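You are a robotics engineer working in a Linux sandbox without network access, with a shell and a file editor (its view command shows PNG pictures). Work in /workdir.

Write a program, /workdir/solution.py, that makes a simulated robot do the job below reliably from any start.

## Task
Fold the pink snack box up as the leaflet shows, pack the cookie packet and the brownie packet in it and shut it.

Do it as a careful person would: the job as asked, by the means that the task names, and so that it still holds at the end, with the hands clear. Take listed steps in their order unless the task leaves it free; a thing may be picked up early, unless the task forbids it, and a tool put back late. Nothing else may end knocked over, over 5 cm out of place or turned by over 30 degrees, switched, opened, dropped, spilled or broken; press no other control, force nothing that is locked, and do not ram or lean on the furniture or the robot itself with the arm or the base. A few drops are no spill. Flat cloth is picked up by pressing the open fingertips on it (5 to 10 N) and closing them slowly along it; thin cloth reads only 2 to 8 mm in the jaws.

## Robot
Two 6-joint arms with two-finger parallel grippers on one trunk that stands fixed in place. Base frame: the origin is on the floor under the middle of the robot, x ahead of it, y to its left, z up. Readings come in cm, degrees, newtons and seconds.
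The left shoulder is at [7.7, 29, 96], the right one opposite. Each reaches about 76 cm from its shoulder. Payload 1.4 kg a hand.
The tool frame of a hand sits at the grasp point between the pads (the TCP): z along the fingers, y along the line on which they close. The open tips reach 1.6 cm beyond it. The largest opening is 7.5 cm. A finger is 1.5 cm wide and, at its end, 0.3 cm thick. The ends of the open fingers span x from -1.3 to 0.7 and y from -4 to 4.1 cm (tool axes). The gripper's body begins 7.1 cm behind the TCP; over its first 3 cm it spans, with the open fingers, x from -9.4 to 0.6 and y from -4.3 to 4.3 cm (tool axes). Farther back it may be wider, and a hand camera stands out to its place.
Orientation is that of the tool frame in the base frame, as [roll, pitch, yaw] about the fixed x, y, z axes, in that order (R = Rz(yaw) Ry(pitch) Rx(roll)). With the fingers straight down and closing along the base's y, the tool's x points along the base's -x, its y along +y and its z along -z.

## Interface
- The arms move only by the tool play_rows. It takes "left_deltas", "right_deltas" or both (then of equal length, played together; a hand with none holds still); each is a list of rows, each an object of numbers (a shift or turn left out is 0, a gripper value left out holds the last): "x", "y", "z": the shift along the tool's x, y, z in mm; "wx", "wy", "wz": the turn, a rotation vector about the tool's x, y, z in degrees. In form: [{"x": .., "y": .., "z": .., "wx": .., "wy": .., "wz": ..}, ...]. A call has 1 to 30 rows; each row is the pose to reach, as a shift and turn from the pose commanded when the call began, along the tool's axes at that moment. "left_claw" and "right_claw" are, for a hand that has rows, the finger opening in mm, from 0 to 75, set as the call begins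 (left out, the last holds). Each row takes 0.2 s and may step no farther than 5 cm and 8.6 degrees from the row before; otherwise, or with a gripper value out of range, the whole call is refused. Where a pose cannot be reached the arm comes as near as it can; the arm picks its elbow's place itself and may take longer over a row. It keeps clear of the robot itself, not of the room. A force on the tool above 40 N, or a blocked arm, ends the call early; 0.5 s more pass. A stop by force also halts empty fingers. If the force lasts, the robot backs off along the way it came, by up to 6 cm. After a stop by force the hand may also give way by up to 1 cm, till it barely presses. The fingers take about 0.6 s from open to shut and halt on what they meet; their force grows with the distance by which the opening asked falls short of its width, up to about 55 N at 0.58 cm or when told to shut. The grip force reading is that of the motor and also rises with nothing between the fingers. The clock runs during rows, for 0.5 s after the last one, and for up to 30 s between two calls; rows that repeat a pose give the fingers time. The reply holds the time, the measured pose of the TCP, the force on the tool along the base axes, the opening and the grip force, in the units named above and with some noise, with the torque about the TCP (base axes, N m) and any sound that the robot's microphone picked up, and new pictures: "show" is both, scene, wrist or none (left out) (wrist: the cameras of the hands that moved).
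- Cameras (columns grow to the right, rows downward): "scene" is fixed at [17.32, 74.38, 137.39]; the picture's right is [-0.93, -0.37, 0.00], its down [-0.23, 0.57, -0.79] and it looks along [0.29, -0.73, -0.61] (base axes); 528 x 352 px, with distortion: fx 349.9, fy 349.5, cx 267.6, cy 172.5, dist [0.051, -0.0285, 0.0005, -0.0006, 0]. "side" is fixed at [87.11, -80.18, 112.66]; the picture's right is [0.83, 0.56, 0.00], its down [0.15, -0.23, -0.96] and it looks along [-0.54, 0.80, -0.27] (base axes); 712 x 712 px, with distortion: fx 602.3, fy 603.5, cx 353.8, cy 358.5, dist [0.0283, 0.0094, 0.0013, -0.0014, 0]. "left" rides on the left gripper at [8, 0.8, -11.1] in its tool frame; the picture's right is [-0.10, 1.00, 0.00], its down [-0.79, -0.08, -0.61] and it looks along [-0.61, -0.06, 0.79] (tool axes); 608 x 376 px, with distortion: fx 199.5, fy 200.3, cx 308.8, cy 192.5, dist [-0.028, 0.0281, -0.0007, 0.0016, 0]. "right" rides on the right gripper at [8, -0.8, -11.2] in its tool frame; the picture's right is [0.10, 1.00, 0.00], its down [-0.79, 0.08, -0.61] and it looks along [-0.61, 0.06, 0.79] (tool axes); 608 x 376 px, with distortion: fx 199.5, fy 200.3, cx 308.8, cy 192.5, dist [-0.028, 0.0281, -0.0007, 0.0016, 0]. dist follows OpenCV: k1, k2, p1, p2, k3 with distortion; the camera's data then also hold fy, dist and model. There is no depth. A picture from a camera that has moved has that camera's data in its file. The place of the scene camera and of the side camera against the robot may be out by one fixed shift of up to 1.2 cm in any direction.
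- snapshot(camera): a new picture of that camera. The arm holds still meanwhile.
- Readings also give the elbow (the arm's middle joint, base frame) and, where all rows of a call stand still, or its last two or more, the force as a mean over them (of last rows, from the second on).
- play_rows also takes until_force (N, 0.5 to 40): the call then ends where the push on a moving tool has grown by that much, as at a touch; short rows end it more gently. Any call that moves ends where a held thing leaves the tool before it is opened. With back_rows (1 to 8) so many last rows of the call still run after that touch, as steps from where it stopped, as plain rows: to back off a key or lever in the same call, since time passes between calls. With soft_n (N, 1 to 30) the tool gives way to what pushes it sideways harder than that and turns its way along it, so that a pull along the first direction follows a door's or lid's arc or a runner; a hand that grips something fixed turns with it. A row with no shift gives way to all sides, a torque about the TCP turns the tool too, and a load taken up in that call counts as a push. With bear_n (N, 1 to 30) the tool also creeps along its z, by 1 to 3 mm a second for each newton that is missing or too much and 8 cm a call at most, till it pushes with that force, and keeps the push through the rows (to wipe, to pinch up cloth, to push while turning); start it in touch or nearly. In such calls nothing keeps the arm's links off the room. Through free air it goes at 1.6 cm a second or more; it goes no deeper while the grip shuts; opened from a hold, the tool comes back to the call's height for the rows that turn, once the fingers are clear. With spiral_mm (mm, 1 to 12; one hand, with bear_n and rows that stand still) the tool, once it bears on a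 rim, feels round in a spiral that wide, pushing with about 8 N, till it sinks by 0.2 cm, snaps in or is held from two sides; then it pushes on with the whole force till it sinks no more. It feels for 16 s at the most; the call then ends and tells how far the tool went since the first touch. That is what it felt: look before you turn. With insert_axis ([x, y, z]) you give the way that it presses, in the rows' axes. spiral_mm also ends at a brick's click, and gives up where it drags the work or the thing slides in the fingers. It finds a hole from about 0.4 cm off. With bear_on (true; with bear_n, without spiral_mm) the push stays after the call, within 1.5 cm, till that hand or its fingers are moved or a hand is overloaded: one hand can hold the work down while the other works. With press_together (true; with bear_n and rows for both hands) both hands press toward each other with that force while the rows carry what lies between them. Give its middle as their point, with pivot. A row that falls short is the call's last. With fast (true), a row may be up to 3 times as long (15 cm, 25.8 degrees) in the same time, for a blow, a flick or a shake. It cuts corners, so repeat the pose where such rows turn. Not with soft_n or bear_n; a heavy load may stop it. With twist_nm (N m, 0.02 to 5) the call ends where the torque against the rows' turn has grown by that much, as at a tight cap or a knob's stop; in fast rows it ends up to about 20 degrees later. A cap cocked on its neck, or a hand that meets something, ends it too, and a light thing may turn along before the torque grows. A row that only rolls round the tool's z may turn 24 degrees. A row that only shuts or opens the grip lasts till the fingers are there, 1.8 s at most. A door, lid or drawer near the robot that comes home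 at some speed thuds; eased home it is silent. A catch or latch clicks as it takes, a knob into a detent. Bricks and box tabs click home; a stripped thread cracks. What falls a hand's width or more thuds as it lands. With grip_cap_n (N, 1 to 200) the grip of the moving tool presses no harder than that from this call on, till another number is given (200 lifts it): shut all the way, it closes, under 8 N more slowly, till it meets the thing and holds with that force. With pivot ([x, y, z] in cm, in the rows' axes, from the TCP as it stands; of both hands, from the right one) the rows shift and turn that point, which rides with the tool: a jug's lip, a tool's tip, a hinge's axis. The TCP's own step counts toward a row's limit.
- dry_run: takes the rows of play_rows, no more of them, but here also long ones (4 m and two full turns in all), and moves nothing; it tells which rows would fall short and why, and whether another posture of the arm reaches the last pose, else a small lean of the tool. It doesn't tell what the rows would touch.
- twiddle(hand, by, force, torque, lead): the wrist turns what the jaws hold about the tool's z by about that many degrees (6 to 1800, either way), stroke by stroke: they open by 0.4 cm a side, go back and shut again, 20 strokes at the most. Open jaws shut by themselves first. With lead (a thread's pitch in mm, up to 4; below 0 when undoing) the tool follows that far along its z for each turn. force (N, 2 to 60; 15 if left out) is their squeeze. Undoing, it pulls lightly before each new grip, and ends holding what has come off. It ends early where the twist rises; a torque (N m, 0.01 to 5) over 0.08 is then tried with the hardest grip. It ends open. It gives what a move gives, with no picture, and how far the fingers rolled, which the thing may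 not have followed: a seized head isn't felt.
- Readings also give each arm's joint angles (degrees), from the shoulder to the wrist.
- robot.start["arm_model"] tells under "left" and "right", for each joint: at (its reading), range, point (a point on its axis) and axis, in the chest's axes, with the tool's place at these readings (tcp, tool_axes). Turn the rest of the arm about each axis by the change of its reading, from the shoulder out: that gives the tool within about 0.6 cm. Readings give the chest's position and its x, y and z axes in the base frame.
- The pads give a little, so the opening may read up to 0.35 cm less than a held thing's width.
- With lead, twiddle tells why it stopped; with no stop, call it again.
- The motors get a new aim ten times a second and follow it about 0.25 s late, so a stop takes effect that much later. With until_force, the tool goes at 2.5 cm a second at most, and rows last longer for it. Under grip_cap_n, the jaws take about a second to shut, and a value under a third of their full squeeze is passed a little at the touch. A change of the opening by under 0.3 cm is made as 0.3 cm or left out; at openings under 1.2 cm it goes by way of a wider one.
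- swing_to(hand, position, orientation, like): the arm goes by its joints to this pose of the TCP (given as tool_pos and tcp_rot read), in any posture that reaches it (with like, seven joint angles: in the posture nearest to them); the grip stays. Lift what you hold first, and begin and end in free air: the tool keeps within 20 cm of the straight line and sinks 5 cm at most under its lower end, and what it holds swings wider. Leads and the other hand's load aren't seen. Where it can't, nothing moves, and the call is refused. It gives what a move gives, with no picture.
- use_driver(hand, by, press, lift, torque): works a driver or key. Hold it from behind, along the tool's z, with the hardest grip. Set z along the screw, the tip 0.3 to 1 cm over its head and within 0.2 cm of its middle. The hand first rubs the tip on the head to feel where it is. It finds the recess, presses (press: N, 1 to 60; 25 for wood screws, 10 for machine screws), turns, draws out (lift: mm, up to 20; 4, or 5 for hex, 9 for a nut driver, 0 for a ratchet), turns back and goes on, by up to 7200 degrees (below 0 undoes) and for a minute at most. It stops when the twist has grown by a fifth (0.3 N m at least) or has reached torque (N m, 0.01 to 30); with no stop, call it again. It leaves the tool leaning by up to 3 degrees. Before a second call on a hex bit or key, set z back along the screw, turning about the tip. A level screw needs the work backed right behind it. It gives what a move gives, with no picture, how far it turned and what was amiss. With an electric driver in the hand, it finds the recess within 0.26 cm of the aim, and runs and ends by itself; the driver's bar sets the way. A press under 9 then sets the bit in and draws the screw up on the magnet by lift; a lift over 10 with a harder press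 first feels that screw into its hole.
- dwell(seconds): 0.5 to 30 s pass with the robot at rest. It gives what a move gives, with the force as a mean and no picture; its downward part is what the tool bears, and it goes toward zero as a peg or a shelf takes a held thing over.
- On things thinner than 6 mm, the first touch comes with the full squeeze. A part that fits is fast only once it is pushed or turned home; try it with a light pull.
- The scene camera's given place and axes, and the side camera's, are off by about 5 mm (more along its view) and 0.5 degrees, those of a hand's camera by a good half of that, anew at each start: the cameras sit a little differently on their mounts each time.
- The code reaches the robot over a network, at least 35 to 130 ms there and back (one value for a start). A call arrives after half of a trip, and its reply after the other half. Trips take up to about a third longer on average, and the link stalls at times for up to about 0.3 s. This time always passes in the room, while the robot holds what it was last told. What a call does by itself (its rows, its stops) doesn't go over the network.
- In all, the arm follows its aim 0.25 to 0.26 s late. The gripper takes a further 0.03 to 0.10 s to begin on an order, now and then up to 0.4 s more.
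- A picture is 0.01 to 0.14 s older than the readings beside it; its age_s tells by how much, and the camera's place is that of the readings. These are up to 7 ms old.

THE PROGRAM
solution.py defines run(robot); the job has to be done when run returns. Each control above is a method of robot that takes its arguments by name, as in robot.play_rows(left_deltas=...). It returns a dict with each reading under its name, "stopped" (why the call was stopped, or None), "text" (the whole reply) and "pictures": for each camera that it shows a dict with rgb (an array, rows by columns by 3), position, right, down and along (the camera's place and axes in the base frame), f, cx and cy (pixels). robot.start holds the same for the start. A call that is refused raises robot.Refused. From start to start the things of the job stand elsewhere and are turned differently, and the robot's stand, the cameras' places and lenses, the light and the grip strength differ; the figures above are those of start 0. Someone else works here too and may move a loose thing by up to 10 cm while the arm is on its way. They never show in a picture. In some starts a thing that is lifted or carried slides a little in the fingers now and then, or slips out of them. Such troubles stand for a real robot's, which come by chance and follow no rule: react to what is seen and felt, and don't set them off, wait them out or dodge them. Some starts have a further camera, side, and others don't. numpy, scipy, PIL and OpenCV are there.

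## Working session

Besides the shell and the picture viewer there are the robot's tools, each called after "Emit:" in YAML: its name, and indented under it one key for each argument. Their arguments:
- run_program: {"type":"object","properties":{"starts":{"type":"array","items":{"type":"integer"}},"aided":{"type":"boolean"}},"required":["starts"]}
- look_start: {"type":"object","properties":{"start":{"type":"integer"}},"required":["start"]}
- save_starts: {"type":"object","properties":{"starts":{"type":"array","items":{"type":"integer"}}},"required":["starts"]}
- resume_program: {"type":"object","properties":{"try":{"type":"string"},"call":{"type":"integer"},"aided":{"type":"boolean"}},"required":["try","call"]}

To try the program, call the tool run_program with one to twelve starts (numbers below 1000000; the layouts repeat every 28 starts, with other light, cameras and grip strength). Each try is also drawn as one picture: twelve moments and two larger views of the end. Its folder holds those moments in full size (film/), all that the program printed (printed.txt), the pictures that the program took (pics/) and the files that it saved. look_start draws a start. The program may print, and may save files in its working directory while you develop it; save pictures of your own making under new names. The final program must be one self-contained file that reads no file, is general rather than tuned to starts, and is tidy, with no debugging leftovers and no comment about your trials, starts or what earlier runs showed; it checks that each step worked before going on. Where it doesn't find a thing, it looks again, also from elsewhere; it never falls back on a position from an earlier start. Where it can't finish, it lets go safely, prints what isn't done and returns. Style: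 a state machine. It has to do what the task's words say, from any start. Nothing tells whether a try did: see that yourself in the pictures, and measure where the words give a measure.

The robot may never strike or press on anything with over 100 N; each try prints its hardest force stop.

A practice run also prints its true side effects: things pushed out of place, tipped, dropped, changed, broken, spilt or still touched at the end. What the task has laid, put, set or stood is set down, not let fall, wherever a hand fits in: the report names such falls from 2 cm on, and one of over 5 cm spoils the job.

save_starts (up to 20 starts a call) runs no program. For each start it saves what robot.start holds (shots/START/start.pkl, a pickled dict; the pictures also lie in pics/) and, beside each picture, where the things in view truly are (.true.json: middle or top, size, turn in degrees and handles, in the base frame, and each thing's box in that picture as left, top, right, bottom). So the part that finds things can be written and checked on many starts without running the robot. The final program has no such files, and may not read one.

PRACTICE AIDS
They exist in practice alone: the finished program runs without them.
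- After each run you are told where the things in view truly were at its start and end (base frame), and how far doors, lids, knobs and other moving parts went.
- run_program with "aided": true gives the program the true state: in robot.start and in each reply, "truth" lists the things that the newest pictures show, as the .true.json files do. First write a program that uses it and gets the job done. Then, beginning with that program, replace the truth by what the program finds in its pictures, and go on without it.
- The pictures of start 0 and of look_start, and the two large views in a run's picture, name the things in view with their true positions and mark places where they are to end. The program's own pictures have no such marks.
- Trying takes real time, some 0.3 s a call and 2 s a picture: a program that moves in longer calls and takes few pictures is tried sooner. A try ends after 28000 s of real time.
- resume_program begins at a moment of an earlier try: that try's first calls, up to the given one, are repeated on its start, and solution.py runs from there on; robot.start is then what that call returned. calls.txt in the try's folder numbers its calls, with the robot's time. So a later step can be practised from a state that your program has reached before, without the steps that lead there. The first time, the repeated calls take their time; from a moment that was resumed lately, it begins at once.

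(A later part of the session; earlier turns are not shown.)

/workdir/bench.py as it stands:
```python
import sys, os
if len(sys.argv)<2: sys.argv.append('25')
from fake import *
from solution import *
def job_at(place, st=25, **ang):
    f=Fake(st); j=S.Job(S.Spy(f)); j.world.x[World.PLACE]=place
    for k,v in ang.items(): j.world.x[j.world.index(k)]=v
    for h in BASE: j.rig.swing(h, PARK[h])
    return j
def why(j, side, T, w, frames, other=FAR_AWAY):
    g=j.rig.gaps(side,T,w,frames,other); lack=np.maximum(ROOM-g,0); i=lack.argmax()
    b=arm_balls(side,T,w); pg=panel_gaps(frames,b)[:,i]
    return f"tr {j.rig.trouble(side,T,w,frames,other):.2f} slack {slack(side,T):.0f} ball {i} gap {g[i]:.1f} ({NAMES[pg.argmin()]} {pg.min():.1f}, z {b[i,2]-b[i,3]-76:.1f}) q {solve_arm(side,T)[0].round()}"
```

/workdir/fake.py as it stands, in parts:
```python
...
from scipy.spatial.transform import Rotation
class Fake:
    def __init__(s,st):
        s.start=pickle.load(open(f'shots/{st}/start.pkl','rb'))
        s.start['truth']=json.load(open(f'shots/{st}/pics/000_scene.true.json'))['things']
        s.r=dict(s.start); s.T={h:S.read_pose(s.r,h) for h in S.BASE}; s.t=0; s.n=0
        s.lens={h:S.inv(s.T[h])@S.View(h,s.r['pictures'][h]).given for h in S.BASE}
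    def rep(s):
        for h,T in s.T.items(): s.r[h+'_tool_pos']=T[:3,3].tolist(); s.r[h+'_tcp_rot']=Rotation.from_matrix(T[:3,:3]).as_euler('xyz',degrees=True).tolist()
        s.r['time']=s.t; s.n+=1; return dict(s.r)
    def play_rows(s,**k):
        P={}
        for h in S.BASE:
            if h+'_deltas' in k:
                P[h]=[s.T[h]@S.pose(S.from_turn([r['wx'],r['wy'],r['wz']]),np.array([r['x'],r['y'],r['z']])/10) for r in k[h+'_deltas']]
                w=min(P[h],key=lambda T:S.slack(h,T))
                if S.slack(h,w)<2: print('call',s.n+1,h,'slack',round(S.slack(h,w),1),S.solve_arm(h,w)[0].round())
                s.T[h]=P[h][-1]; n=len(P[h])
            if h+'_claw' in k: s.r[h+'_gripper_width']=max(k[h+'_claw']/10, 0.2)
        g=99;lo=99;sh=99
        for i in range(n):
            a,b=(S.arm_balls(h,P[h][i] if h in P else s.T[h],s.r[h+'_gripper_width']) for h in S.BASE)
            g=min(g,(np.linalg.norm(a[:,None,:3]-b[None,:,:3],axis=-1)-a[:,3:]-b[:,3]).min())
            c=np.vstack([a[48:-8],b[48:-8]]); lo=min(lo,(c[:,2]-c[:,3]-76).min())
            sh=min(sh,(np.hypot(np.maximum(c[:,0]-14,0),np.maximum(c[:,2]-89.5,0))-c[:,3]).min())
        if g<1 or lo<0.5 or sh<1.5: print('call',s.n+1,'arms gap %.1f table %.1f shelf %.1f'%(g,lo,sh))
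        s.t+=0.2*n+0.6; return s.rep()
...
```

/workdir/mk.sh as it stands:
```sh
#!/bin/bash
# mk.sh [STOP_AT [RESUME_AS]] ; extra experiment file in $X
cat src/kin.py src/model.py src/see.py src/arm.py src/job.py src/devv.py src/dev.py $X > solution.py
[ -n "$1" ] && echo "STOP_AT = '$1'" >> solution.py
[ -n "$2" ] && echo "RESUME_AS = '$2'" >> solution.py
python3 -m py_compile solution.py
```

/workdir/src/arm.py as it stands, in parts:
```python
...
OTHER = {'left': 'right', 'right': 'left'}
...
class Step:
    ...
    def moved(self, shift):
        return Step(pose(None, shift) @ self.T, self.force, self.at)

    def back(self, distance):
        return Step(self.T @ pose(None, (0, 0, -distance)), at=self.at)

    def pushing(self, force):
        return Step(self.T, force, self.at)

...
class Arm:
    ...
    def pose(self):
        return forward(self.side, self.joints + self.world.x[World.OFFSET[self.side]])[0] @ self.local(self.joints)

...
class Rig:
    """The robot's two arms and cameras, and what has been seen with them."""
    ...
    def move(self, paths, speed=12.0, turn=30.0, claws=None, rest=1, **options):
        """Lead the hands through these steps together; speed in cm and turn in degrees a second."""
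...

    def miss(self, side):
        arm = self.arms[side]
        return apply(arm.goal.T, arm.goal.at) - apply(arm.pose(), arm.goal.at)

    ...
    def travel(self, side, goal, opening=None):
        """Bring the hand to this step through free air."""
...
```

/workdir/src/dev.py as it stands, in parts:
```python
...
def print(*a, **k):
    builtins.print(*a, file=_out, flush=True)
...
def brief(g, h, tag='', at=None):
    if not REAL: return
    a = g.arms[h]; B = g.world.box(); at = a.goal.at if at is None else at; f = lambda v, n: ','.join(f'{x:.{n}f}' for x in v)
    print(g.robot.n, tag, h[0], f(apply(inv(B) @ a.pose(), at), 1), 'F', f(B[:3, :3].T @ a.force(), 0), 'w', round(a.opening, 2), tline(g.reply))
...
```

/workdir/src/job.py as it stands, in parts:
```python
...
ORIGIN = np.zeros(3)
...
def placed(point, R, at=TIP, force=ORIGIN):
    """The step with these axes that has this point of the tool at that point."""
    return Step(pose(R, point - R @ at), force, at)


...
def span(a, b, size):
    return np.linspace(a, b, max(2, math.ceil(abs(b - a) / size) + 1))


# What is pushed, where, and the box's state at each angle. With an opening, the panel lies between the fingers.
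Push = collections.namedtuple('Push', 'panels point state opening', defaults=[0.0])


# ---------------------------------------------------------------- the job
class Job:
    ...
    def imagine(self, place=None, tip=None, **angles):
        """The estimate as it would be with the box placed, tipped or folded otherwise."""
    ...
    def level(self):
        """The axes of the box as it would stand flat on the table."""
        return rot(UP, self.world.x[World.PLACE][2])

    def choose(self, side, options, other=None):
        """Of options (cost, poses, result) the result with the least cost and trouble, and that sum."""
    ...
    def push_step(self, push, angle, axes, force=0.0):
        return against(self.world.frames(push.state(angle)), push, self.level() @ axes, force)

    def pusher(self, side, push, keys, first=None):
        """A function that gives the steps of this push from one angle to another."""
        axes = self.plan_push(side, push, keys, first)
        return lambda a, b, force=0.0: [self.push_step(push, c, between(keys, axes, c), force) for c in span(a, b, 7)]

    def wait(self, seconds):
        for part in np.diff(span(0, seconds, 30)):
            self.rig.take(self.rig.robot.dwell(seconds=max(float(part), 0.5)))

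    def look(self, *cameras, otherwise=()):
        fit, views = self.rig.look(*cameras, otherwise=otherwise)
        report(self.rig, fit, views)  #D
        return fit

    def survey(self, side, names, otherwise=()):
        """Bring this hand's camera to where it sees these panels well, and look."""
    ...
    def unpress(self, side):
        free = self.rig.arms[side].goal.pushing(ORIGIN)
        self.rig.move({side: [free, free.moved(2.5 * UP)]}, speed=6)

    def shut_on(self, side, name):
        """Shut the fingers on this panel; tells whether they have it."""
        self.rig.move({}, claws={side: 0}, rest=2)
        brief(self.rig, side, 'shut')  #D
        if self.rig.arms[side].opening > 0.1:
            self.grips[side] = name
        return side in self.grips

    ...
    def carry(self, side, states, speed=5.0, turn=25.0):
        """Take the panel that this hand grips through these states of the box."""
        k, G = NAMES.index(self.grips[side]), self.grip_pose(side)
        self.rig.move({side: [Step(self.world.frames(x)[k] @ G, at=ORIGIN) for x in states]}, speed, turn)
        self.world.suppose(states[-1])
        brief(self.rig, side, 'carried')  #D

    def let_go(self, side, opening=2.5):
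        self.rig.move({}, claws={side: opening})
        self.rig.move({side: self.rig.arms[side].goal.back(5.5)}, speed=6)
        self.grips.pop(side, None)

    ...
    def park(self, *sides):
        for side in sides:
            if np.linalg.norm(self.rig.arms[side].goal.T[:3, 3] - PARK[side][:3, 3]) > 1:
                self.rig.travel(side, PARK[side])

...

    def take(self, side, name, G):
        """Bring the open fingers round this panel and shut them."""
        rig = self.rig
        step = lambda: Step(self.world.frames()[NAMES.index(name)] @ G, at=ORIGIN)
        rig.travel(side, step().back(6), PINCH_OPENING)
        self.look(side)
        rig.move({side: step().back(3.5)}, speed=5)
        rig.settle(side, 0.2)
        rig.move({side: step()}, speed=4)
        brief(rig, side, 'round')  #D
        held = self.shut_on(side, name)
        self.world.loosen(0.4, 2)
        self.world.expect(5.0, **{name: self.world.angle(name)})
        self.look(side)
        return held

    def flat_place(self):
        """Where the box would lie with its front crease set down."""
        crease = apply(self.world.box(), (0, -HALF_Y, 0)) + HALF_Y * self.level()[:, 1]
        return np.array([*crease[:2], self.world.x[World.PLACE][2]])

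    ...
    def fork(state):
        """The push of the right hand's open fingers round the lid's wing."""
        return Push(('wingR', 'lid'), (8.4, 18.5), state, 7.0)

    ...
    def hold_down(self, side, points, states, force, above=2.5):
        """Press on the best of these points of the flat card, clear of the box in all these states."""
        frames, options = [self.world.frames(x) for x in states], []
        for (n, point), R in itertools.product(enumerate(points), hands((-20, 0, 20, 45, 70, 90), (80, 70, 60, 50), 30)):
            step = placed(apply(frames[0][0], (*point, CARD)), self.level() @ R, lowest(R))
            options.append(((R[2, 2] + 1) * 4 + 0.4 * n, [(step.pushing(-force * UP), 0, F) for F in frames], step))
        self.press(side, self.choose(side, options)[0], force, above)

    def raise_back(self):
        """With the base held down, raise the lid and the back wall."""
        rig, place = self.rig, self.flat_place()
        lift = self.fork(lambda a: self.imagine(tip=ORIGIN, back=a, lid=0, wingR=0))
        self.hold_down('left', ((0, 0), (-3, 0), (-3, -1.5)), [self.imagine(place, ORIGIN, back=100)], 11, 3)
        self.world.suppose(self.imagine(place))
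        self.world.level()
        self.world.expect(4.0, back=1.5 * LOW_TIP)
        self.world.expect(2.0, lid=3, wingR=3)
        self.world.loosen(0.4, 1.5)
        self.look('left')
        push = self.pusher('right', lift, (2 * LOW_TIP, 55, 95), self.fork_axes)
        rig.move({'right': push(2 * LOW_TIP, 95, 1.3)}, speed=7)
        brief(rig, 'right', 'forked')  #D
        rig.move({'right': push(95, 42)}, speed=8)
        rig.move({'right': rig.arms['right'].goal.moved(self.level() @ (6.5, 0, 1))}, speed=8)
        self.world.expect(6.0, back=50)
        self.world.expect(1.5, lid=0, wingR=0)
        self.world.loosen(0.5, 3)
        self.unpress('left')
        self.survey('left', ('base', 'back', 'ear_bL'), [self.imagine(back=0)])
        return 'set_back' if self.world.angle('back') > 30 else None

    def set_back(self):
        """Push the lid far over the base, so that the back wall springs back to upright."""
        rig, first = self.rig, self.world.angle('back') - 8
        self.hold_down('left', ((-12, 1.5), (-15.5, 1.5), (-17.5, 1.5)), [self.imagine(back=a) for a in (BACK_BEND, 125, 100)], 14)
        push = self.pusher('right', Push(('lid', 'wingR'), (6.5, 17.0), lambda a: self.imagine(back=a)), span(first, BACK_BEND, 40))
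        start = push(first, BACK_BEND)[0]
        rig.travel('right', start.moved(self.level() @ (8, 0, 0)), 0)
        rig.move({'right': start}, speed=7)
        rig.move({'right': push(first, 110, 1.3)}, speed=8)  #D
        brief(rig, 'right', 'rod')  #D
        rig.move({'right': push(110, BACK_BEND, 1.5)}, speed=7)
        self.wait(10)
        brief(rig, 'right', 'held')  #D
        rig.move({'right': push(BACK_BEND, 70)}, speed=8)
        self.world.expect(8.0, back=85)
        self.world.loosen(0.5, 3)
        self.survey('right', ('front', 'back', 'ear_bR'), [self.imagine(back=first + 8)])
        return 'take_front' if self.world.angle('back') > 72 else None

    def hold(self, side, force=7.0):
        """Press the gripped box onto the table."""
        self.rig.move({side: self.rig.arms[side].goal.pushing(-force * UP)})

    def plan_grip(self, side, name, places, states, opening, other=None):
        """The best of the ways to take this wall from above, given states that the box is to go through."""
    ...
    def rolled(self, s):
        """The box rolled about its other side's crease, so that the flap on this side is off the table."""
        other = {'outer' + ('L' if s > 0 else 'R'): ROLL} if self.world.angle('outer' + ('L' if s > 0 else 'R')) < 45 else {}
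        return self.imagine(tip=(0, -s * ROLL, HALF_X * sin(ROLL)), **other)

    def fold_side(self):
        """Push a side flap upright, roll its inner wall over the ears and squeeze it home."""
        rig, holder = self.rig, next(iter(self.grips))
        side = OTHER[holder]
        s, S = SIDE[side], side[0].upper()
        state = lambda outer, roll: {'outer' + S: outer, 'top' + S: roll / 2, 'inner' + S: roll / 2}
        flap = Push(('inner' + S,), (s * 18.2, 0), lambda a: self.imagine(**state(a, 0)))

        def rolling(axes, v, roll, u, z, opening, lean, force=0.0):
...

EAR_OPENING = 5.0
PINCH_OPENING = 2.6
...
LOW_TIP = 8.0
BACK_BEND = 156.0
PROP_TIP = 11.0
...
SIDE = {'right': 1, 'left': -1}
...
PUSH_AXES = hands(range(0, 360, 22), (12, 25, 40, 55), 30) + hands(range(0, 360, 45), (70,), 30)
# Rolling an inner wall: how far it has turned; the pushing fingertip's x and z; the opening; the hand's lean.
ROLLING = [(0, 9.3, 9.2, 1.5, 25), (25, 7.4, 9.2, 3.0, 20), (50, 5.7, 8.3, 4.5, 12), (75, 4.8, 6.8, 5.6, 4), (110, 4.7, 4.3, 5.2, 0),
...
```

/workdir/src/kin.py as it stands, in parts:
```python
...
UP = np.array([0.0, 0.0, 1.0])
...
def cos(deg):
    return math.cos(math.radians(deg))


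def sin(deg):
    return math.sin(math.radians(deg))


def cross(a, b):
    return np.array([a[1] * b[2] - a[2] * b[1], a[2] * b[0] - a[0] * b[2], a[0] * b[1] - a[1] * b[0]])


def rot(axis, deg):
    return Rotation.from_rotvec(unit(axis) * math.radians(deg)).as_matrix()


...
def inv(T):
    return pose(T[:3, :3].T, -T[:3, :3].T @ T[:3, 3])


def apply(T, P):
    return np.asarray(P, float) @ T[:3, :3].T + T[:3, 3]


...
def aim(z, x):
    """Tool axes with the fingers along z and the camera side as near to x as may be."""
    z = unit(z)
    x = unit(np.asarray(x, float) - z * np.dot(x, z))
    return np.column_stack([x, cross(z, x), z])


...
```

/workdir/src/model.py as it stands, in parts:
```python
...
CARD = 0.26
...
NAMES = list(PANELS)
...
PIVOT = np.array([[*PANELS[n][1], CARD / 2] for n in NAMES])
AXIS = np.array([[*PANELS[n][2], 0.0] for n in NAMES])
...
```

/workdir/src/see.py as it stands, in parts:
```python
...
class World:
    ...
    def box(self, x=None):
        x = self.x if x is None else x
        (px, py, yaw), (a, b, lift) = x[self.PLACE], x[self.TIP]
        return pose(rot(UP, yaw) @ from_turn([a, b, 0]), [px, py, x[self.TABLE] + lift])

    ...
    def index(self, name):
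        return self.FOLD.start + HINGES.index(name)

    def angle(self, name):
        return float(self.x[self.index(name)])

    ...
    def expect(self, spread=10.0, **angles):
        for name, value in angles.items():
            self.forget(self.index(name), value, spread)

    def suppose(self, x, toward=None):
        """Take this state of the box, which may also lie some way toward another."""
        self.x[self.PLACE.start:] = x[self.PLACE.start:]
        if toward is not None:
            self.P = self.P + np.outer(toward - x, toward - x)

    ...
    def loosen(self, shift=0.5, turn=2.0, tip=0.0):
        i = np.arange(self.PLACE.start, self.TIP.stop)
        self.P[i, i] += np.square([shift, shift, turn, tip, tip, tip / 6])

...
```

```bash
cd /workdir && python3 - <<'E'
import re
s=open('src/job.py').read()
a=s.index("    def raise_back(self):"); b=s.index("    def hold(self, side, force=7.0):")
s=s[:a]+'''    def raise_back(self):
        """With the base held down, raise the lid and the back wall."""
        rig, place = self.rig, self.flat_place()
        lift = self.fork(lambda a: self.imagine(tip=ORIGIN, back=a, lid=0, wingR=0))
        self.hold_down('left', ((-4.5, -0.5), (-3, -0.5), (-5, -2)), [self.imagine(place, ORIGIN, back=FORK_BEND + 3)], 12, 3)
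        self.world.suppose(self.imagine(place))
        self.world.level()
        self.world.expect(4.0, back=1.5 * LOW_TIP)
        self.world.expect(2.0, lid=3, wingR=3)
        self.world.loosen(0.4, 1.5)
        self.look('left')
        push = self.pusher('right', lift, (2 * LOW_TIP, 55, 90, FORK_BEND), self.fork_axes)
        rig.move({'right': push(2 * LOW_TIP, FORK_BEND, 1.5)}, speed=7)
        self.wait(5)
        brief(rig, 'right', 'forked')  #D
        rig.move({'right': push(FORK_BEND, 58)}, speed=8)
        rig.move({'right': rig.arms['right'].goal.moved(self.level() @ (6.5, 0, 1.5))}, speed=8)
        self.world.expect(6.0, back=62)
        self.world.expect(2.5, lid=1, wingR=0)
        self.world.loosen(0.5, 3)
        self.unpress('left')
        self.survey('left', ('base', 'back', 'ear_bL'), [self.imagine(back=0)])
        return 'set_back' if self.world.angle('back') > 45 else None

    def set_back(self):
        """Push the lid far over the base, so that the back wall springs back to upright."""
        rig, first = self.rig, self.world.angle('back') - 7
        self.hold_down('left', ((-12, 1.5), (-15.5, 1.5), (-17.5, 1.5)), [self.imagine(back=a) for a in (BACK_BEND, 125, 100)], 14)
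        push = self.pusher('right', Push(('lid', 'wingR'), (6.0, 14.2), lambda a: self.imagine(back=a)), span(first, BACK_BEND, 35))
        start = push(first, BACK_BEND)[0]
        rig.travel('right', start.back(6), 0)
        rig.move({'right': start}, speed=7)
        rig.move({'right': push(first, 115, 1.3) + push(120, BACK_BEND, 3.0)}, speed=6)
        self.wait(15)
        brief(rig, 'right', 'held')  #D
        rig.move({'right': push(BACK_BEND, 80)}, speed=8)
        self.world.expect(7.0, back=90)
        self.world.expect(3.0, lid=2)
        self.world.loosen(0.5, 3)
        self.survey('right', ('front', 'back', 'ear_bR'), [self.imagine(back=first + 7)])
        return 'take_front' if self.world.angle('back') > 72 else None

'''+s[b:]
a=s.index("    def fold_side(self):"); b=s.index("EAR_OPENING = 5.0")
s=s[:a]+'''    def bent(self, name, angle):
        """The estimate with this flap bent so far; an inner wall shares the bend with its wall's top."""
        if name.startswith('inner'):
            top = min(0.75 * angle, 25 + 0.4 * angle, 90)
            return self.imagine(**{'outer' + name[-1]: 90, 'top' + name[-1]: top, name: angle - top})
        return self.imagine(**{name: angle})

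    def roll_axes(self, roll, lean):
        """The tool axes that straddle a flap's crease, in the frame of the panel that carries it."""
        k = NAMES.index(roll.flap)
        along, out = np.abs(AXIS[k]), -cross(AXIS[k], UP)
        return rot(AXIS[k], -lean) @ aim(sin(roll.tilt) * along - cos(roll.tilt) * out, roll.camera * along)

    def rolling(self, roll, angle, force=0.0):
        """The step and opening at which one fingertip bends a flap so far while the other is behind its wall."""
        k, frames = NAMES.index(roll.flap), self.world.frames(self.bent(roll.flap, angle))
        inner = roll.flap.startswith('inner')
        wall, flap = frames[NAMES.index('outer' + roll.flap[-1] if inner else 'lid')], frames[k]
        point = PIVOT[k] + roll.place * np.abs(AXIS[k]) - (3.8 if inner else 3.0) * cross(AXIS[k], UP)
        tip = apply(flap, point - (CARD / 2 + 0.45 * max(cos(angle), 0)) * UP)
        opening = max(apply(inv(wall), tip)[2], 0) + np.interp(angle, (100, 140, 180), (1.0, 0.3, 0.05))
        R = self.roll_axes(roll, np.interp(angle, (0, 80), (roll.lean, 0)))
        at = np.array([0, np.sign(R[2, 1]) * opening / 2, 1.6])
        return placed(tip, wall[:3, :3] @ R, at, force * flap[:3, 2]), opening

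    def roll_poses(self, roll):
        return [(*self.rolling(roll, a), self.world.frames(self.bent(roll.flap, a))) for a in (0, 50, 110, 175)]

    def roll_over(self, side, roll, force):
        """Roll a flap over its crease and squeeze it against its wall."""
        rig = self.rig
        for a, b in zip(ROLL_KEYS, ROLL_KEYS[1:]):
            step, opening = self.rolling(roll, b, force)
            rig.insist({side: step}, claws={side: opening}, speed=4, rest=0)
            brief(rig, side, f'roll {b}')  #D
        rig.insist({side: self.rolling(roll, 180)[0]}, claws={side: 0}, speed=1.5, rest=3, grip_cap_n=7)
        brief(rig, side, 'shut')  #D

    def fold_side(self):
        """Push a side flap upright, roll its inner wall over the ears and squeeze it home."""
        rig, holder = self.rig, next(iter(self.grips))
        side = OTHER[holder]
        s, S = SIDE[side], side[0].upper()
        outer, inner = 'outer' + S, 'inner' + S
        flap = Push((inner,), (s * 18.4, 0), lambda a: self.imagine(**{outer: a}))

        def raising(roll, lean, a, force=0.0):
            R = rot((0, -s, 0), 90) @ self.roll_axes(roll, np.interp(a, (20, 90), (lean, roll.lean)))
            return self.push_step(flap._replace(point=(s * 18.4, roll.place)), a, R, force)
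        options = []
        for tilt, v, lean in itertools.product((22, 30, 38), (0, -1), (50, 40, 32)):
            roll = Roll(inner, v, tilt, -1, 22)
            poses = self.roll_poses(roll) + [(raising(roll, lean, a).T, 0, self.frames(**{outer: a})) for a in (20, 55)]
            options.append((tilt / 100 - 0.1 * v + (50 - lean) / 40, poses, (roll, lean)))
        (roll, lean), _ = self.choose(side, options)
        print('side', roll, lean)  #D
        under = lambda: raising(roll, lean, 20)
        rig.travel(side, under().moved(self.level() @ (s * 3.5, 0, 0)).back(4), 0)
        self.look(side)
        flat = self.world.x.copy()
        self.hold(holder, 0)
        start = under()
        self.carry(holder, [self.rolled(s)])
        rig.move({side: [start.moved(self.level() @ (s * 3.5, 0, 0)), start]}, speed=5)
        brief(rig, side, 'under')  #D
        self.carry(holder, [flat])
        self.hold(holder, 8)
        rig.move({side: [raising(roll, lean, a, 1.4) for a in span(20, 88, 7)]}, speed=6)
        brief(rig, side, 'outer')  #D
        self.roll_over(side, roll, 3.3)
        rig.insist({side: rig.arms[side].goal.pushing(-5 * UP)}, claws={side: 0}, rest=4, grip_cap_n=35)
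        brief(rig, side, 'squeezed')  #D
        self.world.suppose(self.bent(inner, 180))
        self.world.expect(2.0, **{n + S: 90 for n in ('outer', 'top', 'inner', 'ear_f', 'ear_b')})
        self.world.loosen(0.4, 1.5)
        rig.insist({side: rig.arms[side].goal.pushing(ORIGIN)}, claws={side: 3})
        self.look(side)
        brief(rig, side, 'opened')  #D
        if not self.shut_on(side, outer):
            return None
        if side == 'left':
            return 'take_lid'
        self.hold(holder, 0)
        self.let_go(holder)
        self.hold(side)
        return 'fold_side'


'''+s[b:]
s=s[:s.index("# Rolling an inner wall")]+"ROLL_KEYS = (0, 25, 50, 75, 100, 122, 140)\n"
s=s.replace("BACK_BEND = 156.0","BACK_BEND = 158.0\nFORK_BEND = 118.0")
s=s.replace("""defaults=[0.0])
""","""defaults=[0.0])
# A flap that is rolled over: where along its crease, the hand's tilt along it, the camera's side and the first lean.
Roll = collections.namedtuple('Roll', 'flap place tilt camera lean')
""")
open('src/job.py','w').write(s)
s=open('src/arm.py').read()
s=s.replace('''    def miss(self, side):''','''    def insist(self, paths, speed=12.0, rest=1, **options):
        """Move, and go on where the move stops only because card has slid between the fingers."""
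        goals = {side: arm.goal for side, arm in self.arms.items()}
        goals.update({side: path[-1] if isinstance(path, list) else path for side, path in paths.items()})
        done = self.move(paths, speed, rest=rest, **options)
        for _ in range(3):
            if not done and 'held thing' in (self.reply['stopped'] or ''):
                done = self.move(goals, speed, rest=rest)
        return done

    def miss(self, side):''')
open('src/arm.py','w').write(s)
s=open('fake.py').read()
s=s.replace("g=99;lo=99;sh=99","g=99;lo=99;sh=99;pk=99")
s=s.replace("            c=np.vstack([a[48:-8]","            th=RIG[-1].things if RIG else []\n            if len(th): pk=min(pk,(S.cdist(np.vstack([a,b])[:,:3],th[:,:3])-th[:,3]-np.vstack([a,b])[:,3:]).min())\n            c=np.vstack([a[48:-8]")
s=s.replace("if g<1 or lo<0.5 or sh<1.5: print('call',s.n+1,'arms gap %.1f table %.1f shelf %.1f'%(g,lo,sh))","if g<1 or lo<0.5 or sh<1.5 or pk<0.7: print('call',s.n+1,'arms gap %.1f table %.1f shelf %.1f packets %.1f'%(g,lo,sh,pk))")
s=s.replace("class Fake:","RIG=[]\n_init=S.Rig.__init__\ndef init(s,r): _init(s,r); RIG.append(s)\nS.Rig.__init__=init\nclass Fake:")
open('fake.py','w').write(s)
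E
./mk.sh take_lid && (python3 fake.py 25 & python3 fake.py 21 > /tmp/f21; wait; echo; cat /tmp/f21)
```

```text
== 18 t26 -> lift_ear 
plan_ear ('ear_fL', 'left') 0.12 [ 0.12  0.   -0.99] holder [ 5.47 -7.57  0.4 ] [ 0.21  0.03 -0.98]
== 35 t61 -> place_blank 
place ear_fL left [1.   0.09 0.  ] 85 True 2 2 0.22 [ 42.   6. -95.] 0.0
== 45 t72 -> prop_lid 
== 55 t89 -> raise_front 
== 64 t114 -> raise_back 
== 75 t137 -> set_back 
 plan set_back r cost 2.6 worst 0/4 1.0 strain 0.0 ball 41 gap -0.0 wingR [ 13  65  81 -25 156  32]
== 85 t176 -> take_front 
== 95 t191 -> fold_ears 
shift to [ 44.   0. -90.]
== 117 t239 -> hand_over 
== 127 t255 -> fold_ears 
== 144 t295 -> fold_side 
side Roll(flap='innerR', place=-1, tilt=22, camera=-1, lean=22) 50
== 167 t328 -> fold_side 
side Roll(flap='innerL', place=-1, tilt=22, camera=-1, lean=22) 50
== 186 t356 -> take_lid 
time 356 calls 186

== 18 t26 -> lift_ear 
plan_ear ('ear_fL', 'left') 0.12 [ 0.12  0.   -0.99] holder [ 4.85 -8.81  0.42] [-0.02  0.21 -0.98]
== 35 t61 -> place_blank 
place ear_fL left [ 0.92 -0.39  0.  ] 85 True 2 2 0.31 [ 38.  13. -95.] 0.2
== 45 t72 -> prop_lid 
== 55 t88 -> raise_front 
== 64 t113 -> raise_back 
== 75 t136 -> set_back 
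 plan set_back r cost 1.6 worst 0/4 1.0 strain 0.0 ball 41 gap -0.0 wingR [ 22  62  89 -38 147  41]
== 85 t173 -> take_front 
== 95 t188 -> fold_ears 
shift to [ 43.  13. -90.]
== 117 t238 -> hand_over 
== 127 t253 -> fold_ears 
== 144 t297 -> fold_side 
side Roll(flap='innerR', place=-1, tilt=22, camera=-1, lean=22) 50
== 167 t328 -> fold_side 
side Roll(flap='innerL', place=-1, tilt=22, camera=-1, lean=22) 50
== 186 t356 -> take_lid 
time 356 calls 186
```

```bash
cd /workdir && python3 - <<'E'
s=open('src/job.py').read()
s=s.replace('''    def take(self, side, name, G):
        """Bring the open fingers round this panel and shut them."""''','''    def take(self, side, name, G, depth=3.0):
        """Bring the open fingers so deep round this panel and shut them."""''')
s=s.replace("rig.travel(side, step().back(6), PINCH_OPENING)","rig.travel(side, step().back(depth + 3), PINCH_OPENING)")
s=s.replace("rig.move({side: step().back(3.5)}, speed=5)","rig.move({side: step().back(depth + 0.5)}, speed=5)")
s=s.replace("self.rig.move({}, claws={side: 0}, rest=2)\n        brief","self.rig.move({}, claws={side: 0}, rest=2, grip_cap_n=force)\n        brief")
s=s.replace("def shut_on(self, side, name):","def shut_on(self, side, name, force=200):")
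s=s.replace('''    def let_go(self, side, opening=2.5):
        self.rig.move({}, claws={side: opening})
        self.rig.move({side: self.rig.arms[side].goal.back(5.5)}, speed=6)''','''    def let_go(self, side, opening=2.5, back=5.5):
        self.rig.insist({}, claws={side: opening}, grip_cap_n=200)
        self.rig.insist({side: self.rig.arms[side].goal.back(back)}, speed=6)''')
s=s.replace("if not self.shut_on(side, outer):","if not self.shut_on(side, outer, 35):")
b=s.index("EAR_OPENING = 5.0")
s=s[:b].rstrip()+'''

    # ------------------------------------------------------------ the lid's flaps
    def take_lid(self):
        """The left hand takes the lid across its wing, and the right hand lets go of the box."""
        self.let_go('left', back=7)
        k, frames, options = NAMES.index('lid'), self.world.frames(), []
        for y, dip, camera in itertools.product((16, 18), (15, 25, 35, 45), (-1, 1)):
            G = pose(aim((cos(dip), -sin(dip), 0), (0, camera, 0)), (-6.7, y, CARD / 2))
            poses = [(frames[k] @ G @ pose(None, (0, 0, -d)), PINCH_OPENING, frames) for d in (0, 9)]
            options.append((((dip - 28) / 25) ** 2, poses, G))
        if not self.take('left', 'lid', self.choose('left', options)[0], 7.5):
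            return None
        self.hold('right', 0)
        self.let_go('right', back=7)
        return 'fold_tuck'

    def fold_flap(self, side, name, places, seconds):
        """Roll a flap of the lid flat against it and keep it so, that it springs back to square."""
        rig, options = self.rig, []
        for place, tilt, camera, lean in itertools.product(places, (-15, -25, -35, -45), (-1, 1), (20, 8)):
            roll = Roll(name, place, tilt, camera, lean)
            options.append((-tilt / 60 + (20 - lean) / 40, self.roll_poses(roll), roll))
        roll = self.choose(side, options)[0]
        print(roll)  #D
        start, opening = self.rolling(roll, -22)
        rig.travel(side, start.back(4), opening)
        self.look(side)
        rig.move({side: self.rolling(roll, -22)[0]}, speed=5)
        self.roll_over(side, roll, 3.5)
        self.shut_on(side, 'lid', 25)
        self.wait(seconds)
        brief(rig, side, 'held')  #D
        self.world.suppose(self.bent(name, 178))
        return roll

    def free_flap(self, side, roll):
        for a in (150, 125, 100):
            step, opening = self.rolling(roll, a)
            self.rig.insist({side: step}, claws={side: opening}, speed=5, rest=0, grip_cap_n=200)
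        self.grips.pop(side, None)
        self.rig.insist({side: self.rig.arms[side].goal.back(6)}, speed=7)
        self.world.expect(6.0, **{roll.flap: 100})
        self.world.loosen(0.4, 1.5)
        self.look(side)
        brief(self.rig, side, 'free')  #D

    def fold_tuck(self):
        self.free_flap('right', self.fold_flap('right', 'tuck', (1, 3), 10))
        return 'fold_wings'

    def fold_wings(self):
        right = self.fold_flap('right', 'wingR', (18.3,), 1)
        self.let_go('left', back=9)
        self.free_flap('left', self.fold_flap('left', 'wingL', (18.3,), 3))
        self.free_flap('right', right)
        return 'close_lid'

    # ------------------------------------------------------------ closing
    def close_lid(self):
        rig, first = self.rig, self.world.angle('lid') - 8
        self.park('right')
        G = self.plan_grip('left', 'front', (-5, -6), [self.world.x, self.imagine(lid=45)], PINCH_OPENING)
        if not self.take('left', 'front', G):
            return None
        self.hold('left', 5)
        push = self.pusher('right', Push(('lid',), (2.5, 21.5), lambda a: self.imagine(lid=a)), span(first, 90, 35))
        rig.travel('right', push(first, 90)[0].back(5), 0)
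        self.look('right')
        rig.move({'right': push(first, 90)[0]}, speed=6)
        rig.move({'right': push(first, 48, 1.2)}, speed=6)
        brief(rig, 'right', 'half')  #D
        self.world.suppose(self.imagine(lid=48))
        self.hold('left', 0)
        self.let_go('left', back=7)
        self.world.expect(3.0, lid=48)
        self.world.loosen(0.4, 1.5)
        self.look('left')
        for a in (60, 70, 80, 90):  #D
            rig.move({'right': push(a - 10, a, 1.5)}, speed=3)  #D
            brief(rig, 'right', f'lid {a}')  #D
        rig.move({'right': push(89, 90, 8.0)}, speed=3)
        self.wait(3)
        brief(rig, 'right', 'pressed')  #D
        rig.move({'right': push(90, 40)}, speed=4)
        self.wait(3)
        brief(rig, 'right', 'off')  #D
        return None


'''+s[b:]
open('src/job.py','w').write(s)
E
./mk.sh && (python3 fake.py 25 | tail -n +15 & python3 fake.py 21 > /tmp/f21; wait; echo; tail -n +15 /tmp/f21)
cat > /tmp/t.py <<'E'
import sys; sys.path.insert(0,'/workdir')
from bench import *
j=job_at((44,0,-90),front=90,back=90,ear_fR=90,ear_bR=90)
for r in (Roll('innerR',0,22,-1,22),Roll('innerL',0,22,-1,22),Roll('tuck',2,-20,1,20),Roll('wingL',18,-20,1,20)):
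  print(r)
  for a in (-22,0,25,75,122,140,180):
    st,w=j.rolling(r,a,3); B=inv(j.world.box()); print(a, apply(B@st.T,st.at), round(w,2), (B@st.T)[:3,2], B[:3,:3]@st.force, apply(B@st.T,st.at*(1,-1,1)))
E
python3 /tmp/t.py
```

```text
== 144 t295 -> fold_side 
side Roll(flap='innerR', place=-1, tilt=22, camera=-1, lean=22) 50
== 167 t328 -> fold_side 
side Roll(flap='innerL', place=-1, tilt=22, camera=-1, lean=22) 50
== 186 t356 -> take_lid 
 plan take_lid l cost 1.0 worst 0/2 1.0 strain 0.1 ball 50 gap 0.5 wingL [  -8   52   92   17   27 -109]
== 197 t373 -> fold_tuck 
 plan fold_flap r cost 1.7 worst 3/4 0.9 strain 0.3 ball 40 gap 0.1 wingR [ 17  40  78  49 123 110]
Roll(flap='tuck', place=3, tilt=-35, camera=-1, lean=8)
call 198 right slack -3.0 [ 13.  63.  14.  88. 125. 105.]
call 200 right slack 0.5 [ 13.  58.  28.  88. 125. 106.]
== 215 t403 -> fold_wings 
Roll(flap='wingR', place=18.3, tilt=-15, camera=-1, lean=8)
call 216 right slack 0.5 [  -0.   69.   36.   88.  163. -118.]
call 218 right slack 0.5 [   0.   67.   40.   88.  163. -117.]
Roll(flap='wingL', place=18.3, tilt=-15, camera=-1, lean=8)
call 230 left slack 0.5 [  1.  68.  38.  88.  18. 111.]
call 231 left slack 0.5 [  0.  69.  36.  88.  17. 118.]
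call 233 left slack 0.5 [ -0.  67.  40.  88.  17. 117.]
== 253 t457 -> close_lid 
 plan plan_grip l cost 2.8 worst 1/3 2.9 strain 1.2 ball 15 gap -0.5 topL [ -19   33  122   12   57 -113]
== 277 t501 -> None 
time 501 calls 277

== 144 t297 -> fold_side 
side Roll(flap='innerR', place=-1, tilt=22, camera=-1, lean=22) 50
== 167 t328 -> fold_side 
side Roll(flap='innerL', place=-1, tilt=22, camera=-1, lean=22) 50
== 186 t356 -> take_lid 
 plan take_lid l cost 1.4 worst 0/2 0.9 strain 0.0 ball 50 gap 0.6 wingL [  6  45  84  55  45 -81]
== 197 t372 -> fold_tuck 
 plan fold_flap r cost 18.8 worst 0/4 17.9 strain 17.6 ball 13 gap -0.1 tuck [ 30  68  14  84 123 126]
Roll(flap='tuck', place=3, tilt=-35, camera=-1, lean=8)
call 198 right slack -3.0 [ 27.  65.  14.  88. 123. 117.]
call 200 right slack -3.0 [ 28.  67.  14.  86. 123. 117.]
call 201 right slack -3.0 [ 30.  68.  14.  83. 122. 117.]
call 202 right slack 0.5 [ 31.  52.  44.  65. 121. 117.]
call 203 right slack 0.5 [ 32.  48.  55.  57. 119. 117.]
call 204 right slack 0.5 [ 32.  46.  61.  51. 118. 117.]
call 205 right slack 0.5 [ 32.  46.  64.  48. 118. 117.]
call 206 right slack 0.5 [ 32.  47.  65.  46. 118. 117.]
call 207 right slack 0.5 [ 32.  49.  63.  47. 118. 117.]
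call 208 right slack 0.5 [ 31.  49.  62.  47. 118. 117.]
call 210 right slack 0.5 [ 32.  48.  65.  46. 118. 117.]
call 211 right slack 0.5 [ 32.  46.  65.  47. 118. 117.]
call 212 right slack 0.5 [ 32.  46.  64.  48. 118. 117.]
call 213 right slack 0.5 [ 31.  45.  63.  51. 118. 117.]
== 215 t403 -> fold_wings 
Roll(flap='wingR', place=18.3, tilt=-15, camera=-1, lean=8)
 plan fold_flap l cost 2.2 worst 0/4 1.1 strain 0.9 ball 35 gap 0.0 wingL [ 12  57  58  82  48 -63]
Roll(flap='wingL', place=18.3, tilt=-45, camera=1, lean=8)
call 230 left slack 0.5 [ 16.  55.  49.  87.  45. -65.]
call 232 left slack 0.5 [ 13.  63.  41.  87.  48. -61.]
== 252 t449 -> close_lid 
 plan plan_grip l cost 1.5 worst 1/3 1.6 strain 0.0 ball 15 gap -0.5 topL [  4  31 124  27  55 -85]
== 276 t491 -> None 
time 491 calls 276
Roll(flap='innerR', place=0, tilt=22, camera=-1, lean=22)
-22 [10.95 -0.    9.4 ] 1.0 [-0.35  0.37 -0.86] [-2.78  0.    1.12] [11.88 -0.    9.03]
0 [ 9.41 -0.    9.91] 1.0 [-0.35  0.37 -0.86] [-3.  0.  0.] [10.34 -0.    9.54]
25 [ 7.5  -0.    9.75] 2.46 [-0.24  0.37 -0.9 ] [-2.72  0.   -1.27] [ 9.87 -0.    9.1 ]
75 [ 4.67 -0.    7.05] 5.29 [-0.02  0.37 -0.93] [-0.78  0.   -2.9 ] [ 9.96 -0.    6.92]
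122 [ 4.9  -0.    3.72] 4.68 [-0.    0.37 -0.93] [ 1.59  0.   -2.54] [ 9.58 -0.    3.72]
140 [ 5.63 -0.    2.72] 3.63 [-0.    0.37 -0.93] [ 2.3   0.   -1.93] [ 9.26 -0.    2.72]
180 [ 8.03 -0.    1.64] 0.98 [-0.    0.37 -0.93] [ 3.  0. -0.] [ 9.01 -0.    1.64]
Roll(flap='innerL', place=0, tilt=22, camera=-1, lean=22)
-22 [-10.95  -0.     9.4 ] 1.0 [ 0.35  0.37 -0.86] [2.78 0.   1.12] [-11.88  -0.     9.03]
0 [-9.41 -0.    9.91] 1.0 [ 0.35  0.37 -0.86] [3. 0. 0.] [-10.34  -0.     9.54]
25 [-7.5  -0.    9.75] 2.46 [ 0.24  0.37 -0.9 ] [ 2.72  0.   -1.27] [-9.87 -0.    9.1 ]
75 [-4.67  0.    7.05] 5.29 [ 0.02  0.37 -0.93] [ 0.78  0.   -2.9 ] [-9.96  0.    6.92]
122 [-4.9  -0.    3.72] 4.68 [ 0.    0.37 -0.93] [-1.59  0.   -2.54] [-9.57 -0.    3.72]
140 [-5.63 -0.    2.72] 3.63 [ 0.    0.37 -0.93] [-2.3   0.   -1.93] [-9.26 -0.    2.72]
180 [-8.03 -0.    1.64] 0.98 [ 0.    0.37 -0.93] [-3.  0. -0.] [-9.01 -0.    1.64]
Roll(flap='tuck', place=2, tilt=-20, camera=1, lean=20)
-22 [ 2.    7.78 20.01] 1.0 [-0.34 -0.32 -0.88] [ 0.   -2.78  1.12] [ 2.    8.72 19.66]
0 [ 2.    6.73 20.43] 1.0 [-0.34 -0.32 -0.88] [ 0. -3.  0.] [ 2.    7.67 20.09]
25 [ 2.    5.37 20.38] 1.91 [-0.34 -0.22 -0.91] [ 0.   -2.72 -1.27] [ 2.    7.23 19.92]
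75 [ 2.    3.32 18.44] 3.96 [-0.34 -0.02 -0.94] [ 0.   -0.78 -2.9 ] [ 2.    7.28 18.36]
122 [ 2.    3.54 15.95] 3.36 [-0.34 -0.   -0.94] [ 0.    1.59 -2.54] [ 2.    6.9  15.95]
140 [ 2.    4.12 15.22] 2.46 [-0.34 -0.   -0.94] [ 0.    2.3  -1.93] [ 2.    6.58 15.22]
180 [ 2.    6.02 14.43] 0.31 [-0.34 -0.   -0.94] [ 0.  3. -0.] [ 2.    6.33 14.43]
Roll(flap='wingL', place=18, tilt=-20, camera=1, lean=20)
-22 [-10.27   7.78  11.98] 1.0 [ 0.88 -0.32 -0.34] [-1.12 -2.78  0.  ] [-9.92  8.72 11.98]
0 [-10.69   6.73  11.98] 1.0 [ 0.88 -0.32 -0.34] [ 0. -3.  0.] [-10.35   7.67  11.98]
25 [-10.64   5.37  11.98] 1.91 [ 0.91 -0.22 -0.34] [ 1.27 -2.72  0.  ] [-10.18   7.23  11.98]
75 [-8.7   3.32 11.98] 3.96 [ 0.94 -0.02 -0.34] [ 2.9  -0.78  0.  ] [-8.62  7.28 11.98]
122 [-6.21  3.54 11.98] 3.36 [ 0.94 -0.   -0.34] [ 2.54  1.59 -0.  ] [-6.21  6.9  11.98]
140 [-5.48  4.12 11.98] 2.46 [ 0.94 -0.   -0.34] [ 1.93  2.3  -0.  ] [-5.48  6.58 11.98]
180 [-4.69  6.02 11.98] 0.31 [ 0.94 -0.   -0.34] [ 0.  3. -0.] [-4.69  6.33 11.98]
```

```bash
cd /workdir && python3 - <<'E'
s=open('src/job.py').read()
s=s.replace('''        for place, tilt, camera, lean in itertools.product(places, (-15, -25, -35, -45), (-1, 1), (20, 8)):
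            roll = Roll(name, place, tilt, camera, lean)
            options.append((-tilt / 60 + (20 - lean) / 40, self.roll_poses(roll), roll))''','''        for place, tilt, camera, lean in itertools.product(places, range(-5, -70, -10), (-1, 1), (15, 0)):
            roll = Roll(name, place, tilt, camera, lean)
            start, opening = self.rolling(roll, -22, 3.5)
            poses = self.roll_poses(roll) + [(step, opening, self.world.frames()) for step in (start, start.back(3))]
            options.append((-tilt / 60 + (15 - lean) / 40, poses, roll))''')
s=s.replace("rig.travel(side, start.back(4), opening)","rig.travel(side, start.back(3), opening)")
s=s.replace("[(*self.rolling(roll, a), self.world.frames(self.bent(roll.flap, a))) for a in (0, 50, 110, 175)]","[(*self.rolling(roll, a, 3.5), self.world.frames(self.bent(roll.flap, a))) for a in (0, 50, 110, 175)]")
s=s.replace("'tuck', (1, 3), 10","'tuck', (2, 4), 10")
s=s.replace("self.plan_grip('left', 'front', (-5, -6), [self.world.x, self.imagine(lid=45)]","self.plan_grip('left', 'front', (-3, -4), [self.world.x, self.imagine(lid=40)]")
open('src/job.py','w').write(s)
E
./mk.sh && (python3 fake.py 25 | tail -n +19 & python3 fake.py 21 > /tmp/f21; wait; echo; tail -n +19 /tmp/f21)
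```

```text
== 186 t356 -> take_lid 
 plan take_lid l cost 1.0 worst 0/2 1.0 strain 0.1 ball 50 gap 0.5 wingL [  -8   52   92   17   27 -109]
== 197 t373 -> fold_tuck 
Roll(flap='tuck', place=4, tilt=-35, camera=-1, lean=0)
== 215 t403 -> fold_wings 
Roll(flap='wingR', place=18.3, tilt=-15, camera=-1, lean=0)
Roll(flap='wingL', place=18.3, tilt=-15, camera=-1, lean=0)
== 252 t453 -> close_lid 
 plan plan_grip l cost 6.0 worst 1/3 5.9 strain 3.4 ball 19 gap -0.5 outerL [ -22   34  121   11   58 -116]
call 257 left slack 1.8 [ -22.   34.  121.   11.   58. -116.]
call 258 left slack 1.8 [ -22.   34.  121.   11.   58. -116.]
call 260 left slack 1.8 [ -22.   34.  121.   11.   58. -116.]
call 265 left slack 1.8 [ -22.   34.  121.   11.   58. -116.]
call 266 left slack 1.8 [ -22.   34.  121.   11.   58. -116.]
== 276 t497 -> None 
time 497 calls 276

== 186 t356 -> take_lid 
 plan take_lid l cost 1.4 worst 0/2 0.9 strain 0.0 ball 50 gap 0.6 wingL [  6  45  84  55  45 -81]
== 197 t372 -> fold_tuck 
Roll(flap='tuck', place=4, tilt=-65, camera=1, lean=15)
== 215 t402 -> fold_wings 
Roll(flap='wingR', place=18.3, tilt=-15, camera=-1, lean=15)
Roll(flap='wingL', place=18.3, tilt=-45, camera=1, lean=0)
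== 252 t444 -> close_lid 
 plan plan_grip l cost 2.6 worst 1/3 2.5 strain 0.0 ball 19 gap -0.5 outerL [  0  31 125  24  55 -90]
== 276 t486 -> None 
time 486 calls 276
```

```bash
cd /workdir && sed -i "s/self.plan_grip('left', 'front', (-3, -4), \[self.world.x, self.imagine(lid=40)\]/self.plan_grip('left', 'front', (0, -1.5), [self.world.x, self.imagine(lid=35)]/; s/push(first, 48, 1.2)/push(first, 40, 1.2)/; s/self.imagine(lid=48)/self.imagine(lid=40)/; s/expect(3.0, lid=48)/expect(3.0, lid=40)/; s/for a in (60, 70, 80, 90):  #D/for a in (50, 60, 70, 80, 90):  #D/" src/job.py && ./mk.sh && python3 fake.py 25 | tail -n 5
```

```text
Roll(flap='wingL', place=18.3, tilt=-15, camera=-1, lean=0)
== 252 t453 -> close_lid 
 plan plan_grip l cost 9.3 worst 1/3 9.0 strain 0.0 ball 59 gap -1.2 tuck [-35  32 108  17  62  49]
== 277 t495 -> None 
time 495 calls 277
```

Emit:
resume_program:
  try: "018_start25"
  call: 71
  aided: true

```text
start 25: the program ran to its end; ended at 593 s after 136 calls; force stops 0; side effects: snack box left dust is still touched; snack box right side is still touched; snack box right inner is still touched; picture: runs/021_start25/film.png
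truly, at the start (base frame, cm): pink snack box middle [45.2, 7.1, 76.1], turned -106.0 degrees; cookie packet middle [60.1, -20.4, 77.6], turned -130.0 degrees; pink snack box inside top [45.6, 7.0, 76.3], turned -106.0 degrees; brownie packet middle [54.5, -27.2, 77.6], turned -130.0 degrees; pink snack box front wall middle [36.8, 9.5, 76.1], turned to 0.0 degrees (shut 90.0, open 0.0); pink snack box right front ear middle [33.8, -1.3, 76.1], turned to -0.0 degrees (shut 90.0, open 0.0); pink snack box left front ear middle [39.9, 20.3, 76.1], turned to -0.0 degrees (shut 90.0, open 0.0); pink snack box right outer wall middle [42.1, -3.9, 76.1], turned to 0.0 degrees (shut 90.0, open 0.0); pink snack box right wall top middle [41.2, -6.8, 76.1], turned to 0.0 degrees (shut 90.0, open 0.0); pink snack box left outer wall middle [48.3, 18.2, 76.1], turned to 0.0 degrees (shut 90.0, open 0.0); pink snack box right inner wall middle [40.4, -9.6, 76.1], turned to 0.0 degrees (shut 90.0, open 0.0); pink snack box left wall top middle [49.2, 21.1, 76.1], turned to 0.0 degrees (shut 90.0, open 0.0); pink snack box back wall middle [53.7, 4.7, 76.1], turned to -0.0 degrees (shut 90.0, open 0.0); pink snack box left inner wall middle [50.0, 23.9, 76.1], turned to 0.0 degrees (shut 90.0, open 0.0); pink snack box right back ear middle [50.5, -6.0, 76.1], turned to 0.0 degrees (shut 90.0, open 0.0); pink snack box left back ear middle [56.6, 15.5, 76.1], turned to 0.0 degrees (shut 90.0, open 0.0)
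truly, at the end (base frame, cm): pink snack box middle [45.3, -1.9, 76.1], turned -92.0 degrees; cookie packet middle [60.1, -20.4, 77.6], turned -130.0 degrees; pink snack box inside top [45.7, -1.9, 76.3], turned -92.0 degrees; brownie packet middle [54.5, -27.2, 77.6], turned -130.0 degrees; pink snack box right outer wall middle [45.0, -10.7, 78.8], turned to 90.5 degrees (shut 90.0, open 0.0); pink snack box right inner wall middle [45.0, -10.1, 79.2], turned to 119.0 degrees (shut 90.0, open 0.0); pink snack box right front ear middle [41.3, -10.3, 78.9], turned to 89.9 degrees (shut 90.0, open 0.0); pink snack box right wall top middle [45.0, -10.4, 81.6], turned to 60.5 degrees (shut 90.0, open 0.0); pink snack box left lid wing middle [53.5, 7.4, 87.5], turned to -14.5 degrees (shut 90.0, open 0.0); pink snack box right back ear middle [48.8, -10.5, 79.0], turned to 90.0 degrees (shut 90.0, open 0.0); pink snack box front wall middle [38.9, -1.7, 78.8], turned to 84.4 degrees (shut 90.0, open 0.0); pink snack box left inner wall middle [45.6, 7.9, 82.1], turned to 60.0 degrees (shut 90.0, open 0.0); pink snack box left wall top middle [45.7, 10.3, 80.6], turned to 42.6 degrees (shut 90.0, open 0.0); pink snack box back wall middle [51.8, -2.1, 78.8], turned to 82.7 degrees (shut 90.0, open 0.0); pink snack box left back ear middle [49.3, 6.6, 79.0], turned to 87.9 degrees (shut 90.0, open 0.0); pink snack box right lid wing middle [52.4, -11.8, 87.6], turned to 0.1 degrees (shut 90.0, open 0.0)
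truly, parts that move: pink snack box front wall turns from 90 (shut) to 0 (open) degrees: 0 at the start, 0 to 89.2 on the way, 84.4 at the end; pink snack box right front ear turns from 90 (shut) to 0 (open) degrees: -0 at the start, -0 to 155.6 on the way, 89.9 at the end; pink snack box left front ear turns from 90 (shut) to 0 (open) degrees: -0 at the start, -0 to 158.1 on the way, 89.5 at the end; pink snack box right outer wall turns from 90 (shut) to 0 (open) degrees: 0 at the start, -0.1 to 90.6 on the way, 90.5 at the end; pink snack box right wall top turns from 90 (shut) to 0 (open) degrees: 0 at the start, 0 to 63 on the way, 60.5 at the end; pink snack box left outer wall turns from 90 (shut) to 0 (open) degrees: 0 at the start, -0.1 to 90.6 on the way, 51 at the end; pink snack box right inner wall turns from 90 (shut) to 0 (open) degrees: 0 at the start, 0 to 123.2 on the way, 119 at the end; pink snack box left wall top turns from 90 (shut) to 0 (open) degrees: 0 at the start, -0.7 to 80.6 on the way, 42.6 at the end
```

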